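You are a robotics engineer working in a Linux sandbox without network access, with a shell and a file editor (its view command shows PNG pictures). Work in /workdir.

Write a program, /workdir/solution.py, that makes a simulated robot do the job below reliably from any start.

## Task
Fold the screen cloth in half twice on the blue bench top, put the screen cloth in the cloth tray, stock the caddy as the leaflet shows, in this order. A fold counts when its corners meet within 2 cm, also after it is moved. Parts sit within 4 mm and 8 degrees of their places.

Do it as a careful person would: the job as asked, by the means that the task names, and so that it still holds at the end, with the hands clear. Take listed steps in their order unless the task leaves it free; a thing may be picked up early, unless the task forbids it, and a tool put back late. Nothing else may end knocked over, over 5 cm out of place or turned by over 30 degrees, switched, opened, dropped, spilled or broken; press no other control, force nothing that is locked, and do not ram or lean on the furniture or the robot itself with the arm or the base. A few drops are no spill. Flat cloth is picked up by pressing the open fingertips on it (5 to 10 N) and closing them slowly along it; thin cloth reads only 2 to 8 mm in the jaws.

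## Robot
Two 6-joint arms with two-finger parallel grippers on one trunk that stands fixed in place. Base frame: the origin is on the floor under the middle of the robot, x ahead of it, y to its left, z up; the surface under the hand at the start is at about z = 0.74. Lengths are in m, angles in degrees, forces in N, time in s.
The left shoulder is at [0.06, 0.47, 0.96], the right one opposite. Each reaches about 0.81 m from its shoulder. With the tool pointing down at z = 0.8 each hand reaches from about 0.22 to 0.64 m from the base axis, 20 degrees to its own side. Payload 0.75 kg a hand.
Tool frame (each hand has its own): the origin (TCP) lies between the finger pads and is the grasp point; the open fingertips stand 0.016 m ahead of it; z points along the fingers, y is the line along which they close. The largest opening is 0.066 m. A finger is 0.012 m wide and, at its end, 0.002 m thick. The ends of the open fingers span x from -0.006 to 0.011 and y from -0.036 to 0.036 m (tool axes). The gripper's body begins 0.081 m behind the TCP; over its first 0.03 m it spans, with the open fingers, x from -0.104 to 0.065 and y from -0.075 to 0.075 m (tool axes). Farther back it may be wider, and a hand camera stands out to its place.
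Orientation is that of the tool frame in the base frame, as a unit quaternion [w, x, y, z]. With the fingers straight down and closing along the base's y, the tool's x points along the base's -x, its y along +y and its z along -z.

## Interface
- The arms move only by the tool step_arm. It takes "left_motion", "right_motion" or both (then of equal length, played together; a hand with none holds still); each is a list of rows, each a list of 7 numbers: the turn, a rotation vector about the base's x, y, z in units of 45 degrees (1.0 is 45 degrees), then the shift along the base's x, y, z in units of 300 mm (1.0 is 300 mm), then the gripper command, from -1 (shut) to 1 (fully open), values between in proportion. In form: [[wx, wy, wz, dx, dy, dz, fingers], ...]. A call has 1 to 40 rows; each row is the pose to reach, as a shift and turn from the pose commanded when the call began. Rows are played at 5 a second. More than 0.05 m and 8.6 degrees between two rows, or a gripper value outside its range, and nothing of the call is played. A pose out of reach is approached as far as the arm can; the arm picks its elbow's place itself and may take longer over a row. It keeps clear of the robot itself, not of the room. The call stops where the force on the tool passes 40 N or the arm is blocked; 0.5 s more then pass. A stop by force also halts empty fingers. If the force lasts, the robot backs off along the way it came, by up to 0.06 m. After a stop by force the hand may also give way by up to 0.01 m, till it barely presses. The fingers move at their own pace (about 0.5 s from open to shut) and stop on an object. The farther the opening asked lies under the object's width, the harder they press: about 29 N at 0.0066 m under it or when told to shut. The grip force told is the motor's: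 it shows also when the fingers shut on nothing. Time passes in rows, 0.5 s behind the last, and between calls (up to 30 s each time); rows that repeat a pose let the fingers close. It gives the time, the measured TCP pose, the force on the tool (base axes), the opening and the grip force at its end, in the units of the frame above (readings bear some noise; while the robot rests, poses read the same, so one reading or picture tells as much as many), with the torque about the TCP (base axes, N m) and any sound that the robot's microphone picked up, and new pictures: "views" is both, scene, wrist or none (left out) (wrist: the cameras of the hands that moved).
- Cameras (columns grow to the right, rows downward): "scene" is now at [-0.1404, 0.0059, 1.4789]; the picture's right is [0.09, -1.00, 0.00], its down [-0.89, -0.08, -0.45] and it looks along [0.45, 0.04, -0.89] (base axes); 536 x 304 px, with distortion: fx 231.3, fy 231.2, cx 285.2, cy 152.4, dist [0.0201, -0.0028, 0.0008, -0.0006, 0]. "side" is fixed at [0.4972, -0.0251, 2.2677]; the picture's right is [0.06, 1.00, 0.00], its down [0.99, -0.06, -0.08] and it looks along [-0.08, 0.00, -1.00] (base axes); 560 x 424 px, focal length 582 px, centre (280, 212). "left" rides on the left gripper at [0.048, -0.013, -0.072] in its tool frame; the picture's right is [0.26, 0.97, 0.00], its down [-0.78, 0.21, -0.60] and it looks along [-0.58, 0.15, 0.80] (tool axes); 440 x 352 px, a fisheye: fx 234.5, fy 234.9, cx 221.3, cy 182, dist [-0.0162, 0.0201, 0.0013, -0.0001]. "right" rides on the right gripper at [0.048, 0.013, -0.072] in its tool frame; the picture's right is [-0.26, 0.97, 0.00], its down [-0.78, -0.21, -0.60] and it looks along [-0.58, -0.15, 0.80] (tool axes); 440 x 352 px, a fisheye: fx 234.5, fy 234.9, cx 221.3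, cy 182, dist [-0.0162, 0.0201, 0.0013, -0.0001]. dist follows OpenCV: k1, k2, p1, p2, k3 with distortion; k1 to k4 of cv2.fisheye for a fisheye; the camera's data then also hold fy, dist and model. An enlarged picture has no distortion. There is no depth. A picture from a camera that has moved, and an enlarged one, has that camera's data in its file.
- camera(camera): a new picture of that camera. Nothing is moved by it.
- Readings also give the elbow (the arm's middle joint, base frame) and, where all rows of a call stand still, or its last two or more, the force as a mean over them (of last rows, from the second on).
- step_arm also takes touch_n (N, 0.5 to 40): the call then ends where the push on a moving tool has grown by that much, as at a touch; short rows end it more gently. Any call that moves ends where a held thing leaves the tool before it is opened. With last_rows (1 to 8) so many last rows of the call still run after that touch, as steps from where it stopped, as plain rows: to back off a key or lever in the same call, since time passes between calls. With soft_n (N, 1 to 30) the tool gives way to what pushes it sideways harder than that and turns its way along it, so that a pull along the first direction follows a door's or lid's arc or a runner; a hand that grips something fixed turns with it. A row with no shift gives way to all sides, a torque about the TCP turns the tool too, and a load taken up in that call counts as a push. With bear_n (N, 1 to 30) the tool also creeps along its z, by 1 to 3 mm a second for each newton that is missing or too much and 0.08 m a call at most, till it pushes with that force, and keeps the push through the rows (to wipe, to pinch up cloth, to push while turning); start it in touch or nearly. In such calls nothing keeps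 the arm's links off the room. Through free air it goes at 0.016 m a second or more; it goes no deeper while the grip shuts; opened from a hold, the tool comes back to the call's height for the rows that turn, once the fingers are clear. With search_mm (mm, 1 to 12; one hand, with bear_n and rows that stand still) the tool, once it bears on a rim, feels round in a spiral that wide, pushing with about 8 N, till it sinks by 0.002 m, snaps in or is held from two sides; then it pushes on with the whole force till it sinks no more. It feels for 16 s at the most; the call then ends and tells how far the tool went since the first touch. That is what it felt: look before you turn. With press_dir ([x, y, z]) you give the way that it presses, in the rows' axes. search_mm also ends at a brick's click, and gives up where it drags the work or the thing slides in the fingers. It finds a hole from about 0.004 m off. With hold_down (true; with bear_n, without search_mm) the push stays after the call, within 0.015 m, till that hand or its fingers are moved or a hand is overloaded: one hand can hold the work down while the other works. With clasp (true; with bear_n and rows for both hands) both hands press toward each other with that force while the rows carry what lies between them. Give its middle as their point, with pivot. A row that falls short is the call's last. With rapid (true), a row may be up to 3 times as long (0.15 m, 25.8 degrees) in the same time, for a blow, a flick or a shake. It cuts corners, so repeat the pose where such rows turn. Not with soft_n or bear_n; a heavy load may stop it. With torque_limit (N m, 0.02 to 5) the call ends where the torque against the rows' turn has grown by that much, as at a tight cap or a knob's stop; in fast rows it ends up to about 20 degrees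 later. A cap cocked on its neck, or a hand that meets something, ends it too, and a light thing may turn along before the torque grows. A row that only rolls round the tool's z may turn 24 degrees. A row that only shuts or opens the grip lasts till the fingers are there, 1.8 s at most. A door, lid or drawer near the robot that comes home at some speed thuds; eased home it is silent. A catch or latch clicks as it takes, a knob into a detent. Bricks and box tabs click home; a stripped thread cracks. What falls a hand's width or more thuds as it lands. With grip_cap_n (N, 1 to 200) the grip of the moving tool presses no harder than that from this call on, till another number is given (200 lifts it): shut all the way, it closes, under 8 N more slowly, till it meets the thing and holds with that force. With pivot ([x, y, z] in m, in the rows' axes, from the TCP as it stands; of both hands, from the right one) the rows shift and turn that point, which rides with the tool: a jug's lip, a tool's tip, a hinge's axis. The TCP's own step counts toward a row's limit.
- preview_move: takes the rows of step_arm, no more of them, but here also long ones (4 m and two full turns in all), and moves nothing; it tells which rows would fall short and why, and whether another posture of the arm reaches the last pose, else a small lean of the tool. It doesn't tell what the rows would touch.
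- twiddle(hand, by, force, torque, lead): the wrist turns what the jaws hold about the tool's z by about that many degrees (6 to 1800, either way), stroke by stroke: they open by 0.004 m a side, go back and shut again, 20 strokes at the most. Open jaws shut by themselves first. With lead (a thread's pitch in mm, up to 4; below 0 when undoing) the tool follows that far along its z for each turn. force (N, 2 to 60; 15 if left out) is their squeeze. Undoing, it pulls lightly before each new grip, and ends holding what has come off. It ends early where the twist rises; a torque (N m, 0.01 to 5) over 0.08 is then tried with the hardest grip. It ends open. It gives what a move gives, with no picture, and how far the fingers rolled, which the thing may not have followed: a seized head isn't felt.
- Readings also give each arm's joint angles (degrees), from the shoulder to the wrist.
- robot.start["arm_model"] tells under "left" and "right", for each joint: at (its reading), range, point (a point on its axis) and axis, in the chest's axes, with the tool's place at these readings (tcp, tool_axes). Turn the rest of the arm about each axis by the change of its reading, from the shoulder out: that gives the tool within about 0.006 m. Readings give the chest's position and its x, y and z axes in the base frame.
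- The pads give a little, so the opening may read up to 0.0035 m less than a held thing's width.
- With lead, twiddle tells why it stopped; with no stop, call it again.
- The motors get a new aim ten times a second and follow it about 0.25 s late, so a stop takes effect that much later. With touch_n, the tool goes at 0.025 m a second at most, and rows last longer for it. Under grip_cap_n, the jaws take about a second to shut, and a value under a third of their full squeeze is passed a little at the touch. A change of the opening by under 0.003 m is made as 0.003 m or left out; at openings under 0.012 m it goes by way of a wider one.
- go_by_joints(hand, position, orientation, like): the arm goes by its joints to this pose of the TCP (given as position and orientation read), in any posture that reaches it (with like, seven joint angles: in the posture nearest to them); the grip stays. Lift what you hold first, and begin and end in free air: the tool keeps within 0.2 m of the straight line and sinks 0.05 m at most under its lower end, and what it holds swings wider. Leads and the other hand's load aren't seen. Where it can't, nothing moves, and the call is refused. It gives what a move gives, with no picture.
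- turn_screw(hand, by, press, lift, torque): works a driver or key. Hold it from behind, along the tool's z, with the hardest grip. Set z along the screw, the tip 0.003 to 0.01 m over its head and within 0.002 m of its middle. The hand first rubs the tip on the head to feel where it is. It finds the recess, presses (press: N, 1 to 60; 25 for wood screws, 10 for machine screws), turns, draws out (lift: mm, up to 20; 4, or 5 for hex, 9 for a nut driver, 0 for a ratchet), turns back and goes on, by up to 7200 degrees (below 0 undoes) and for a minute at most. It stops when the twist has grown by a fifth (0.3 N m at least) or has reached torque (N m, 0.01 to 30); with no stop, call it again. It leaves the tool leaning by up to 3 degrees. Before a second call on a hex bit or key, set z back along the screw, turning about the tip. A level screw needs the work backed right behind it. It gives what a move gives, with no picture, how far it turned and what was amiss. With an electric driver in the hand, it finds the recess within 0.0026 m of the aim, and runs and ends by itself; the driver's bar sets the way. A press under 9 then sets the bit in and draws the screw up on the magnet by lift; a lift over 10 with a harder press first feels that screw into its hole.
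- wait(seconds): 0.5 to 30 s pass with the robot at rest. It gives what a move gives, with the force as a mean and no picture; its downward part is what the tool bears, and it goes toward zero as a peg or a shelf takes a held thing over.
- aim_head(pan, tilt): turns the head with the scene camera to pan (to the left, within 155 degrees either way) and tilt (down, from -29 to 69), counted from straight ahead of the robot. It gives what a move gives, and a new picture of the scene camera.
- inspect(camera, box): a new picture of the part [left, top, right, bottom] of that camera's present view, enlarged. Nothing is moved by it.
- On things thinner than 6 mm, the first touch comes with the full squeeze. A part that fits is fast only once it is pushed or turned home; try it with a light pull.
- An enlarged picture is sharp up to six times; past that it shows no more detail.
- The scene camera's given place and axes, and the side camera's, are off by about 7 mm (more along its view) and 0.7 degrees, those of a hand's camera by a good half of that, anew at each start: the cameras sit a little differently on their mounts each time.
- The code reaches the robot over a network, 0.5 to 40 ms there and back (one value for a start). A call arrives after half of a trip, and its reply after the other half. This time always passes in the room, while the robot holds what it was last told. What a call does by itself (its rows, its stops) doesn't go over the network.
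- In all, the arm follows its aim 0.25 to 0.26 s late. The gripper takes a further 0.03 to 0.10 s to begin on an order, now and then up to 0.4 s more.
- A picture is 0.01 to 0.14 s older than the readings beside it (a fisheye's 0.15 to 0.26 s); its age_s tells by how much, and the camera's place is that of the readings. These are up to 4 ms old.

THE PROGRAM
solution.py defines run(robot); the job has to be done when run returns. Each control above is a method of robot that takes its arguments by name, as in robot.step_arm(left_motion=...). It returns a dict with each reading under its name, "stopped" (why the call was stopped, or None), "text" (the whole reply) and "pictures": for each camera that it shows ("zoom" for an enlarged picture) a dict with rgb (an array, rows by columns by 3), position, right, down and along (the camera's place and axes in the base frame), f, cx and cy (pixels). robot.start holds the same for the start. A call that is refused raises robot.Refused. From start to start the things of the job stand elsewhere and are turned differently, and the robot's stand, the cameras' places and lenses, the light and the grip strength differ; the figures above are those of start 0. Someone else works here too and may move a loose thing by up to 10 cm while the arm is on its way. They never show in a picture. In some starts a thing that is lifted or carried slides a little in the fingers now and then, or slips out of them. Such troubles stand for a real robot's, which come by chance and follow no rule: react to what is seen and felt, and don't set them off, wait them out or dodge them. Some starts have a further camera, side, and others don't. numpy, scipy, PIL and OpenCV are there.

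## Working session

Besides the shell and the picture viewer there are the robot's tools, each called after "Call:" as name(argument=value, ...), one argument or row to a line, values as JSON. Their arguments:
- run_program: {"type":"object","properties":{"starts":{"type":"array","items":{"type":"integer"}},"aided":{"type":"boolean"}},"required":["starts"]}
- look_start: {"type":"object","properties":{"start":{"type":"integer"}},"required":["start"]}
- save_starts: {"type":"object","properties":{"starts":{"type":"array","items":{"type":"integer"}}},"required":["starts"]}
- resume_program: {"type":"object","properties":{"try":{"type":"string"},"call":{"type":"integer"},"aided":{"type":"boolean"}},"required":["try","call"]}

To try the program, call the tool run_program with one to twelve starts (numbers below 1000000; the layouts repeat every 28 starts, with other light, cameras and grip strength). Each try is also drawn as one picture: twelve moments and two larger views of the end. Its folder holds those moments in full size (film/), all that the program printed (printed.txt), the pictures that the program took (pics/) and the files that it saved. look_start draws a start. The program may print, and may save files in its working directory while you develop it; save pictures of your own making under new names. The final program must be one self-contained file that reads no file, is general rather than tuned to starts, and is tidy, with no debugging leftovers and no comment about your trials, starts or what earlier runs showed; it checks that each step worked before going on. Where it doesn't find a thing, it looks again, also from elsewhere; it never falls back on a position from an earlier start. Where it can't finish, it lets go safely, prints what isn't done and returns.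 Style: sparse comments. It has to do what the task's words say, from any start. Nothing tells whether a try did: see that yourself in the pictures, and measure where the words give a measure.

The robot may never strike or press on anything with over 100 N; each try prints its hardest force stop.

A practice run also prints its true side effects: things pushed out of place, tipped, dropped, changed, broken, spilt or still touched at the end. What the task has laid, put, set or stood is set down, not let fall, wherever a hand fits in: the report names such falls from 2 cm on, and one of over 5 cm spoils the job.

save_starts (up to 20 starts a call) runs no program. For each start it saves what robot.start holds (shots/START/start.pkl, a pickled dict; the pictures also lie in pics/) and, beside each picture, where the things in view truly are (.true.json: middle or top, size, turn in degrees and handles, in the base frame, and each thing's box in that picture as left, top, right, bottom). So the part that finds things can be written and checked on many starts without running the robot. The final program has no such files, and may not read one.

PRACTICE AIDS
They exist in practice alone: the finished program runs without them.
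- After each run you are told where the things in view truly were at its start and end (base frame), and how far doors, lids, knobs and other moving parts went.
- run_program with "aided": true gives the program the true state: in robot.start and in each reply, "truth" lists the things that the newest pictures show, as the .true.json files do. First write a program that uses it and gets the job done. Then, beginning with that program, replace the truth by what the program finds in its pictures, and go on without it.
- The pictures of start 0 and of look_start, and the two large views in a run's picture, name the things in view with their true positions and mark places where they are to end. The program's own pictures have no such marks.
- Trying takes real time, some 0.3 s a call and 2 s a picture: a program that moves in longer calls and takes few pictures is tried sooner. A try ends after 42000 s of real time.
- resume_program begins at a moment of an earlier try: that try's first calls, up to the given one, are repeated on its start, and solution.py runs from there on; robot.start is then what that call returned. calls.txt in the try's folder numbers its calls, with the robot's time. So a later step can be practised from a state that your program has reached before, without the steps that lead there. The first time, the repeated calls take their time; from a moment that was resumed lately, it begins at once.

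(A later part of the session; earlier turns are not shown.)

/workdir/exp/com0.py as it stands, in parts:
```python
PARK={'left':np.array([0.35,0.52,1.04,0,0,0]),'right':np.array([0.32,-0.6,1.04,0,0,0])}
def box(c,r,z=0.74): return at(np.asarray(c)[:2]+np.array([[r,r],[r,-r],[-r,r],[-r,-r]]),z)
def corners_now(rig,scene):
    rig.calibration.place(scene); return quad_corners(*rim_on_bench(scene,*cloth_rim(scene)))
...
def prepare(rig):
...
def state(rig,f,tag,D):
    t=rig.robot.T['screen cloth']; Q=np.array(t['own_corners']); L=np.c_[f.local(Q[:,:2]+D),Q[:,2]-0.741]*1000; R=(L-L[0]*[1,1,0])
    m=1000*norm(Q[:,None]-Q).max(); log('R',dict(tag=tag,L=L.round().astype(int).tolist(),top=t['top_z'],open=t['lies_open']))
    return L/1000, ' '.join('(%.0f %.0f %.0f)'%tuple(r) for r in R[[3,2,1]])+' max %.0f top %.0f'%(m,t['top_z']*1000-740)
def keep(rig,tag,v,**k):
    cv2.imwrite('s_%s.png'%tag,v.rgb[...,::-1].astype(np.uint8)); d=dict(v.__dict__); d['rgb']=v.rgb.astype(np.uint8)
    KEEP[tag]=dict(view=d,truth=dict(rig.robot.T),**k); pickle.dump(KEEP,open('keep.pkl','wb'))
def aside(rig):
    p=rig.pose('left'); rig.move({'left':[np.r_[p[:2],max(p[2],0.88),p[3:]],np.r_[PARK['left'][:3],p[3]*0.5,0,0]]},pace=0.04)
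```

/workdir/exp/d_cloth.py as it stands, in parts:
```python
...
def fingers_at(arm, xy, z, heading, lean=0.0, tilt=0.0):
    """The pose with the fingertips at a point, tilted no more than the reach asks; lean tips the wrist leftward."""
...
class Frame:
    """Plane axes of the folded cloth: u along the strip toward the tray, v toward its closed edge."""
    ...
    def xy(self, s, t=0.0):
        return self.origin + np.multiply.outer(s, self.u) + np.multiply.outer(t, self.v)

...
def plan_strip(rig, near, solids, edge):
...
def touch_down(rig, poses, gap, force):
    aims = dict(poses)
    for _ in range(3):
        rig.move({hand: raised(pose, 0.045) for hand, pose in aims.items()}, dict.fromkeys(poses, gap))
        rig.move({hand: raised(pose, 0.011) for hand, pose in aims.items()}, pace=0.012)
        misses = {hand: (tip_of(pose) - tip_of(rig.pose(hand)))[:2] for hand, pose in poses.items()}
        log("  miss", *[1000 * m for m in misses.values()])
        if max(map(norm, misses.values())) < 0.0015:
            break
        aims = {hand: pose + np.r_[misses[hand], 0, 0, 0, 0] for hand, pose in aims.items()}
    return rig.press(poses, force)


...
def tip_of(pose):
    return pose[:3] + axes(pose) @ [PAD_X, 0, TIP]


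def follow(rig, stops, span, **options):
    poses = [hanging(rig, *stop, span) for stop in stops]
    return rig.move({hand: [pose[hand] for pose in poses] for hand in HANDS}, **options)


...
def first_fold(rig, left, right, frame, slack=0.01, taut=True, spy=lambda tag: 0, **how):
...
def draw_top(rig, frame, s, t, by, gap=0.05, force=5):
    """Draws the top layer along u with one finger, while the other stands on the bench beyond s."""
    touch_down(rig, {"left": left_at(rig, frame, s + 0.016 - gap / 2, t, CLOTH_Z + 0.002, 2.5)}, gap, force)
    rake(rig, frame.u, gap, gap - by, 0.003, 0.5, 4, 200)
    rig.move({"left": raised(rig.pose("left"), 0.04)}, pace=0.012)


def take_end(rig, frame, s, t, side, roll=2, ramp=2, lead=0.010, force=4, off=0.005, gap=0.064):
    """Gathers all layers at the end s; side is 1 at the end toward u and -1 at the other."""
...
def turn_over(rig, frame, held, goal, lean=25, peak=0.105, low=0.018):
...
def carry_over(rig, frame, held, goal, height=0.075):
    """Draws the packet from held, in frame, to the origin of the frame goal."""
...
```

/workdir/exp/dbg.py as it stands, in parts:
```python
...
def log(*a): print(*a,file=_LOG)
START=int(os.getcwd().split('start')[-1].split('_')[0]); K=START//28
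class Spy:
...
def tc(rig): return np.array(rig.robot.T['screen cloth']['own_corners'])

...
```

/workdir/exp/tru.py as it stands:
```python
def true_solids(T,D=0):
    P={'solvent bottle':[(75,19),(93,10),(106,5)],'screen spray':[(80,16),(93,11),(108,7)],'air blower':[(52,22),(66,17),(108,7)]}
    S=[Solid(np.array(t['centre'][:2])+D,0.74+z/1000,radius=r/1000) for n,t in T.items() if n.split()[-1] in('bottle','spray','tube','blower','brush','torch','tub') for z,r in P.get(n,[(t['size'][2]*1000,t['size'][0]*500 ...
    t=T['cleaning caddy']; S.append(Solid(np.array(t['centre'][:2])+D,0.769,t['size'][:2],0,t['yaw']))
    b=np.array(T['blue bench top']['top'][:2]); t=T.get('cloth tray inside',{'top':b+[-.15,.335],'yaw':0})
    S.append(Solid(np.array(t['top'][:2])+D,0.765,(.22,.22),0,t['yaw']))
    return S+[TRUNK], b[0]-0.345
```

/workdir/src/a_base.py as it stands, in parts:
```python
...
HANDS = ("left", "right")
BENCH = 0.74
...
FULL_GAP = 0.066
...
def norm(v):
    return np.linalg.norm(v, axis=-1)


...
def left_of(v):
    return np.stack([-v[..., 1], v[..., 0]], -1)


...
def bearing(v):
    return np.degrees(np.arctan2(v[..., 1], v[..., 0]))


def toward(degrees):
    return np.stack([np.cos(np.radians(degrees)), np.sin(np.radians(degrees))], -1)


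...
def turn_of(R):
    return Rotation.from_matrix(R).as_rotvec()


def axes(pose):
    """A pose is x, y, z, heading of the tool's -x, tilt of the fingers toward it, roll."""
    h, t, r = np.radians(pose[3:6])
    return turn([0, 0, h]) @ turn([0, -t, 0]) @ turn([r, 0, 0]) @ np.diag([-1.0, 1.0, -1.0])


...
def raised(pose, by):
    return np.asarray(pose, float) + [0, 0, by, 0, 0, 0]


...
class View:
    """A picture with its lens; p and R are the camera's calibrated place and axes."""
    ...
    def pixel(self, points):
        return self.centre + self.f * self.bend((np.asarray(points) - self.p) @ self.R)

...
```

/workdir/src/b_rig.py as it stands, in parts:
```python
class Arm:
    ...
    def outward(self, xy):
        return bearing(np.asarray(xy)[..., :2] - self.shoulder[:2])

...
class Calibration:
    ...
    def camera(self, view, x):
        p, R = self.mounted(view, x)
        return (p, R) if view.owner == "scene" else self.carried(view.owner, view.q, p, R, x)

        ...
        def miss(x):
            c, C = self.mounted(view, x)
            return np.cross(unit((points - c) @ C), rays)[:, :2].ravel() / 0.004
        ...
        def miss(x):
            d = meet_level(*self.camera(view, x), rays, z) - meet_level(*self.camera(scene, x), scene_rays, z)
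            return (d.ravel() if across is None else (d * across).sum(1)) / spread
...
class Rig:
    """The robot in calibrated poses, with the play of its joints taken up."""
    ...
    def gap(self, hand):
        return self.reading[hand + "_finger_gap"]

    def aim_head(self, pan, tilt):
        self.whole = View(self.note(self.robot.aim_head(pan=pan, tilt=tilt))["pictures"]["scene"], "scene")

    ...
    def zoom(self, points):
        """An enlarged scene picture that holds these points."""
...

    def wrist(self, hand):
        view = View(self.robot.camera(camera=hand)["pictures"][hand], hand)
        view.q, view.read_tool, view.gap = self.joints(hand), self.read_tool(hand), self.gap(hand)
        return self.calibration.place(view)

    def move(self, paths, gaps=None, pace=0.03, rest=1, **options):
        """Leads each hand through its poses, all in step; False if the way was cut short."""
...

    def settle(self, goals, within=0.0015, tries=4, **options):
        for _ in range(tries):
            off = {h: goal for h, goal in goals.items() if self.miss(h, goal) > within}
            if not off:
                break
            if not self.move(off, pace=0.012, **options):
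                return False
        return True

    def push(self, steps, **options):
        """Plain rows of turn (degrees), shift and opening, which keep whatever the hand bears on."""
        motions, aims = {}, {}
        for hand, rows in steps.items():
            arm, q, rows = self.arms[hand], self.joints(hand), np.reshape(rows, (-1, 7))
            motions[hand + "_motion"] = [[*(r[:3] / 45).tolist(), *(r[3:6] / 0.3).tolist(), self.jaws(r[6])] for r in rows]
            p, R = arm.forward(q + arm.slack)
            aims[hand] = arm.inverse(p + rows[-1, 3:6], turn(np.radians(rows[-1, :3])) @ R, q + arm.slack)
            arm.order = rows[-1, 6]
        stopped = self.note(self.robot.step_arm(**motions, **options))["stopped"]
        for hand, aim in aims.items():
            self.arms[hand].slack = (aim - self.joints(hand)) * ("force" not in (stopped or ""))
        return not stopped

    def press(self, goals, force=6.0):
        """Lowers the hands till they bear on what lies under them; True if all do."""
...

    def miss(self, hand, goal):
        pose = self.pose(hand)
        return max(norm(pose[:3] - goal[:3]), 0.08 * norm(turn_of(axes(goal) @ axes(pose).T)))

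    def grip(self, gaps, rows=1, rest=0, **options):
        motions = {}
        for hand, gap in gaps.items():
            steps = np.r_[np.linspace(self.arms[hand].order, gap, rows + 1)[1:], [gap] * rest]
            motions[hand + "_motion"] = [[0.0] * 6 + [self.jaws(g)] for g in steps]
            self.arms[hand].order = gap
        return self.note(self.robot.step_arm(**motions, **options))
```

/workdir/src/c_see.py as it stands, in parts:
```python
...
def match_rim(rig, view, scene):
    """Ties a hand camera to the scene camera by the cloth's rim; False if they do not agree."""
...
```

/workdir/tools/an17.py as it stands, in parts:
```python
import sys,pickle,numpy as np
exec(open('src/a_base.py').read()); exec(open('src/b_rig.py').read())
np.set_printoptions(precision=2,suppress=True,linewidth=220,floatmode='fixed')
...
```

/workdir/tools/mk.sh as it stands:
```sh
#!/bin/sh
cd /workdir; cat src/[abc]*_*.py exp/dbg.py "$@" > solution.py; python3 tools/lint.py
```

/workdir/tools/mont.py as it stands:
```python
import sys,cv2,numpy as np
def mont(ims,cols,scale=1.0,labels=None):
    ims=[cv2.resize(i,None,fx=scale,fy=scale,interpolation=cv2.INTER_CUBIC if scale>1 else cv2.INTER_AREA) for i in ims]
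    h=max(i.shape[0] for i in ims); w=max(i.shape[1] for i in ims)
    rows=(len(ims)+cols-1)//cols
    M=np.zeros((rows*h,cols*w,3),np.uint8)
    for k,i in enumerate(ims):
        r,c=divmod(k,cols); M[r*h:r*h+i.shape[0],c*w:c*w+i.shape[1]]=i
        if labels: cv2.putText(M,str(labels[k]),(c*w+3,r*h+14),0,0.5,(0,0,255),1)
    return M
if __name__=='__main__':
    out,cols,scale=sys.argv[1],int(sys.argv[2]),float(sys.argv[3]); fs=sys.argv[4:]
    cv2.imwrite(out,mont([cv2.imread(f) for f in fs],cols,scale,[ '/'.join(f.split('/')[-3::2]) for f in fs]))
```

```bash
cd /workdir; python3 tools/mont.py /tmp/m.png 4 1 runs/029_start{37,54}/s_{lefth,leftt,righth,rightt}.png; grep -h -m9 -E '  (miss|step)' runs/029_start37/log.txt runs/029_start43/log.txt
```

```text
  miss [ 3.0428 -1.1085] [0.2151 0.2033]
  miss [-6.0184  3.3862] [-3.1955 -2.864 ]
  miss [ 2.0478 -1.1947] [2.387  1.1704]
  step left -15.0 got 21.0 roll 0.6 [3.7, -1.9, 4.0]
  step right -15.0 got 20.7 roll 0.2 [-15.7, -14.2, 3.8]
  step left -7.0 got 17.3 roll 0.5 [-7.9, 6.7, 9.0]
  step right -6.7 got 17.5 roll -0.1 [-4.7, -4.2, 7.1]
  step left -3.3 got 17.1 roll 0.6 [-9.9, 7.0, 13.8]
  step right -3.5 got 17.4 roll -0.2 [-2.9, -3.0, 8.1]
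  miss [ 2.9452 -1.7085] [ 0.0329 -0.6187]
  miss [-4.4084  2.3971] [-4.3746 -3.2451]
  miss [ 2.0411 -0.4436] [3.7159 3.0168]
  step left -15.0 got 19.5 roll 0.4 [-5.8, 4.7, 10.2]
  step right -15.0 got 18.1 roll 0.3 [-16.4, -15.2, 4.0]
  step left -5.1 got 19.6 roll 0.7 [-8.2, 5.8, 15.7]
  step right -4.1 got 17.7 roll 0.1 [-17.0, -16.3, 8.7]
  step right -3.7 got 17.4 roll -0.1 [-16.0, -15.0, 11.6]
  step right -1.9 got 17.5 roll -0.1 [-17.7, -16.5, 13.2]
```

View /tmp/m.png

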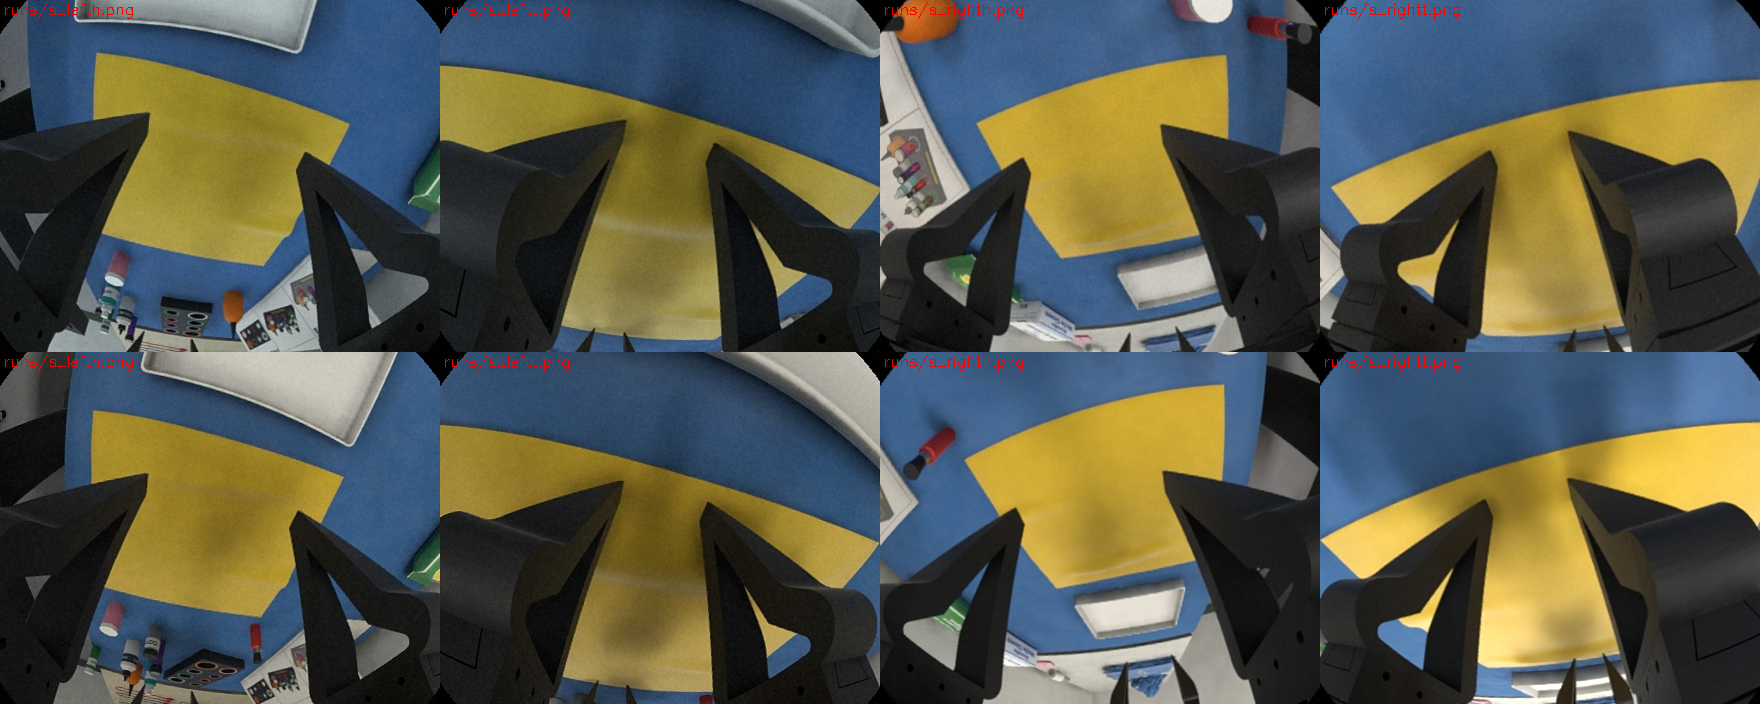

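```bash
cd /workdir
python3 - <<'E'
s=open('src/b_rig.py').read()
a=s.index('    def settle'); b=s.index('    def push')
s=s[:a]+'''    def arrive(self, goals, gaps=None, drop=0.035, out=0.016):
        """Comes down to the poses aslant, so that no joint turns back and the last step is followed exactly."""
        away = {}
        for hand, goal in goals.items():
            way = toward(self.arms[hand].outward(goal))
            away[hand] = np.r_[out * (0.4 * left_of(way) - way), drop, 0, 0, 0]
        if not (self.move({hand: goal + away[hand] for hand, goal in goals.items()}, gaps)
                and self.move({hand: goal + 0.4 * away[hand] for hand, goal in goals.items()}, pace=0.012)):
            return False
        return self.push({hand: self.steps_to(hand, goal, 2) for hand, goal in goals.items()})

    def steps_to(self, hand, goal, count):
        pose = self.pose(hand)
        step = np.r_[np.degrees(turn_of(axes(goal) @ axes(pose).T)), goal[:3] - pose[:3]]
        return [[*(step * min(1, k / count)), self.arms[hand].order] for k in range(1, count + 2)]

'''+s[b:]
a=s.index('    def miss(self, hand, goal)'); b=s.index('    def grip')
s=s[:a]+s[b:]
s=s.replace('''    def wrist(self, hand):
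        view = View(self.robot.camera(camera=hand)["pictures"][hand], hand)
''','''    def wrist(self, hand, box=None):
        if box is None:
            view = View(self.robot.camera(camera=hand)["pictures"][hand], hand)
        else:
            view = View(self.robot.inspect(camera=hand, box=[int(v) for v in box])["pictures"]["zoom"], hand)
''')
open('src/b_rig.py','w').write(s)
s=open('exp/d_cloth.py').read()
a=s.index('    aims = dict(poses)'); b=s.index('    return rig.press(poses, force)')
s=s[:a]+'''    rig.arrive({hand: raised(pose, 0.009) for hand, pose in poses.items()}, dict.fromkeys(poses, gap))
    log("  miss", *[1000 * (tip_of(pose) - tip_of(rig.pose(hand))) for hand, pose in poses.items()])
'''+s[b:]
open('exp/d_cloth.py','w').write(s)
E
cat >> exp/com0.py <<'E'


def begin(robot):
    rig=Rig(Spy(robot)); scene,C=prepare(rig); T0=tc(rig)[:,:2]
    follow(rig,[(C.mean(0),BENCH+0.16,bearing(C[0]+C[3]-C[1]-C[2]))],0.3,rest=3)
    for h in HANDS: v=rig.wrist(h); keep(rig,h+'h',v); log(h,match_rim(rig,v,scene))
    C=corners_now(rig,scene); C=np.array([C[norm(C-t).argmin()] for t in T0]); D=(C-T0).mean(0)
    return rig,C,D
def close_up(rig,tag,xy,heading,z=0.10,back=0.11,r=0.035,**k):
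    rig.move({'left':fingers_at(rig.arms['left'],xy-toward(heading)*back,BENCH+z,heading)},{'left':FULL_GAP},rest=3)
    v=rig.wrist('left'); keep(rig,tag+'w',v,**k); px=v.pixel(box(xy,r,0.745)); half=v.size/2*np.clip((np.ptp(px,axis=0)/v.size).max(),1/6,1)
    m=np.clip((px.min(0)+px.max(0))/2,half,v.size-half); keep(rig,tag+'z',rig.wrist('left',np.r_[m-half,m+half]),**k)
def done(rig): rig.aim_head(150,-25)
E
cat > exp/e23.py <<'E'
def run(robot):
    rng=np.random.default_rng(START+23); ch=lambda *a:a[rng.integers(len(a))]
    rig,C,D=begin(robot); S,edge=true_solids(rig.robot.T,D); F=Frame(C.mean(0),bearing(C[0]+C[3]-C[1]-C[2]))
    f,m=plan_strip(rig,C.mean(0),S,edge); g=first_fold(rig,(C[0]+C[3])/2-F.v*0.003,(C[1]+C[2])/2-F.v*0.003,f,gap=0.04,force=8)
    rig.move({h:[rig.pose(h)+[0,0.1*s,0.05,0,0,0],PARK[h]] for h,s in zip(HANDS,(1,-1))},pace=0.04)
    def look(tag,r=0.17,s=0):
        keep(rig,tag,rig.zoom(box(f.xy(s),r)),D=D,f=(f.origin,f.angle)); return state(rig,f,tag,D)
    def near(tag,L,dh,**k): close_up(rig,tag,f.xy(*L[:2]),f.angle-90+dh,D=D,f=(f.origin,f.angle),**k)
    L,_=look('c'); o=lambda L:'%s %s'%(((L[3]-L[0])[:2]*1000).round(),((L[2]-L[1])[:2]*1000).round()); log('T f1',o(L))
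    if not g or np.abs(np.r_[L[3]-L[0],L[2]-L[1]]).max()>0.02: return done(rig)
    near('c0',L[0],0,z=0.09,back=0.02); near('c1',L[1],0,z=0.13,back=0.03)
    if ch(0,1):
        by=0.007-(L[3,0]-L[0,0]); draw_top(rig,f,max(L[0,0],L[3,0]),L[0,1]+0.035,np.clip(by+0.003,0.006,0.016)); aside(rig); L,_=look('k0'); log('T skew %.0f'%(by*1000),o(L))
    end=min(L[1,0],L[2,0]); inset=ch(0.05,0.07); far=ch(0.006,0.012,0.018); held=take_end(rig,f,end,L[[1,2],1].mean()+inset,-1); g0=rig.gap('left')
    tgt=(L[0]+L[3])/2; g=turn_over(rig,f,held,(tgt[0]-(held[0]-end)+far,tgt[1]+held[1]-L[[1,2],1].mean())); aside(rig)
    L,txt=look('g',0.11,0.075); log('T f2',inset,far,g0,g,txt); near('g0',L[0],0,z=0.09,back=0.02); near('g1',L[0],-45,z=0.09,back=0.04)
    if np.ptp(L[:,:2],axis=0).max()>0.06: return done(rig)
    if L[1,0]<L[0,0]-0.012:
        by=L[0,0]-L[1,0]-0.004; draw_top(rig,f,L[:,0].max(),L[1,1]+0.025,np.clip(by,0.008,0.02),gap=0.064); aside(rig); L,txt=look('h',0.11,0.075); log('T tight %.0f'%(by*1000),txt)
    tray=S[-2]; inset=ch(0.05,0.07); lead=ch(0.0,0.005); held=take_end(rig,f,L[:,0].max(),L[:,1].mean()+inset,1,roll=4,ramp=4,lead=lead,force=5,off=0.006); g0=rig.gap('left')
    goal=Frame(tray.centre+[0.075-inset,0.08-(L[:,0].max()-held[0])],90); g=carry_over(rig,f,held,goal); f=Frame(tray.centre,90)
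    rig.move({'left':PARK['left']+[0,0.15,0,0,0,0]}); L,txt=look('j',0.13); log('T tray',inset,lead,g0,g,txt); near('j0',L[0],0,z=0.1,back=0.02); done(rig)
E
tools/mk.sh exp/d_cloth.py exp/tru.py exp/com0.py exp/e23.py
```

```text
(no output)
```

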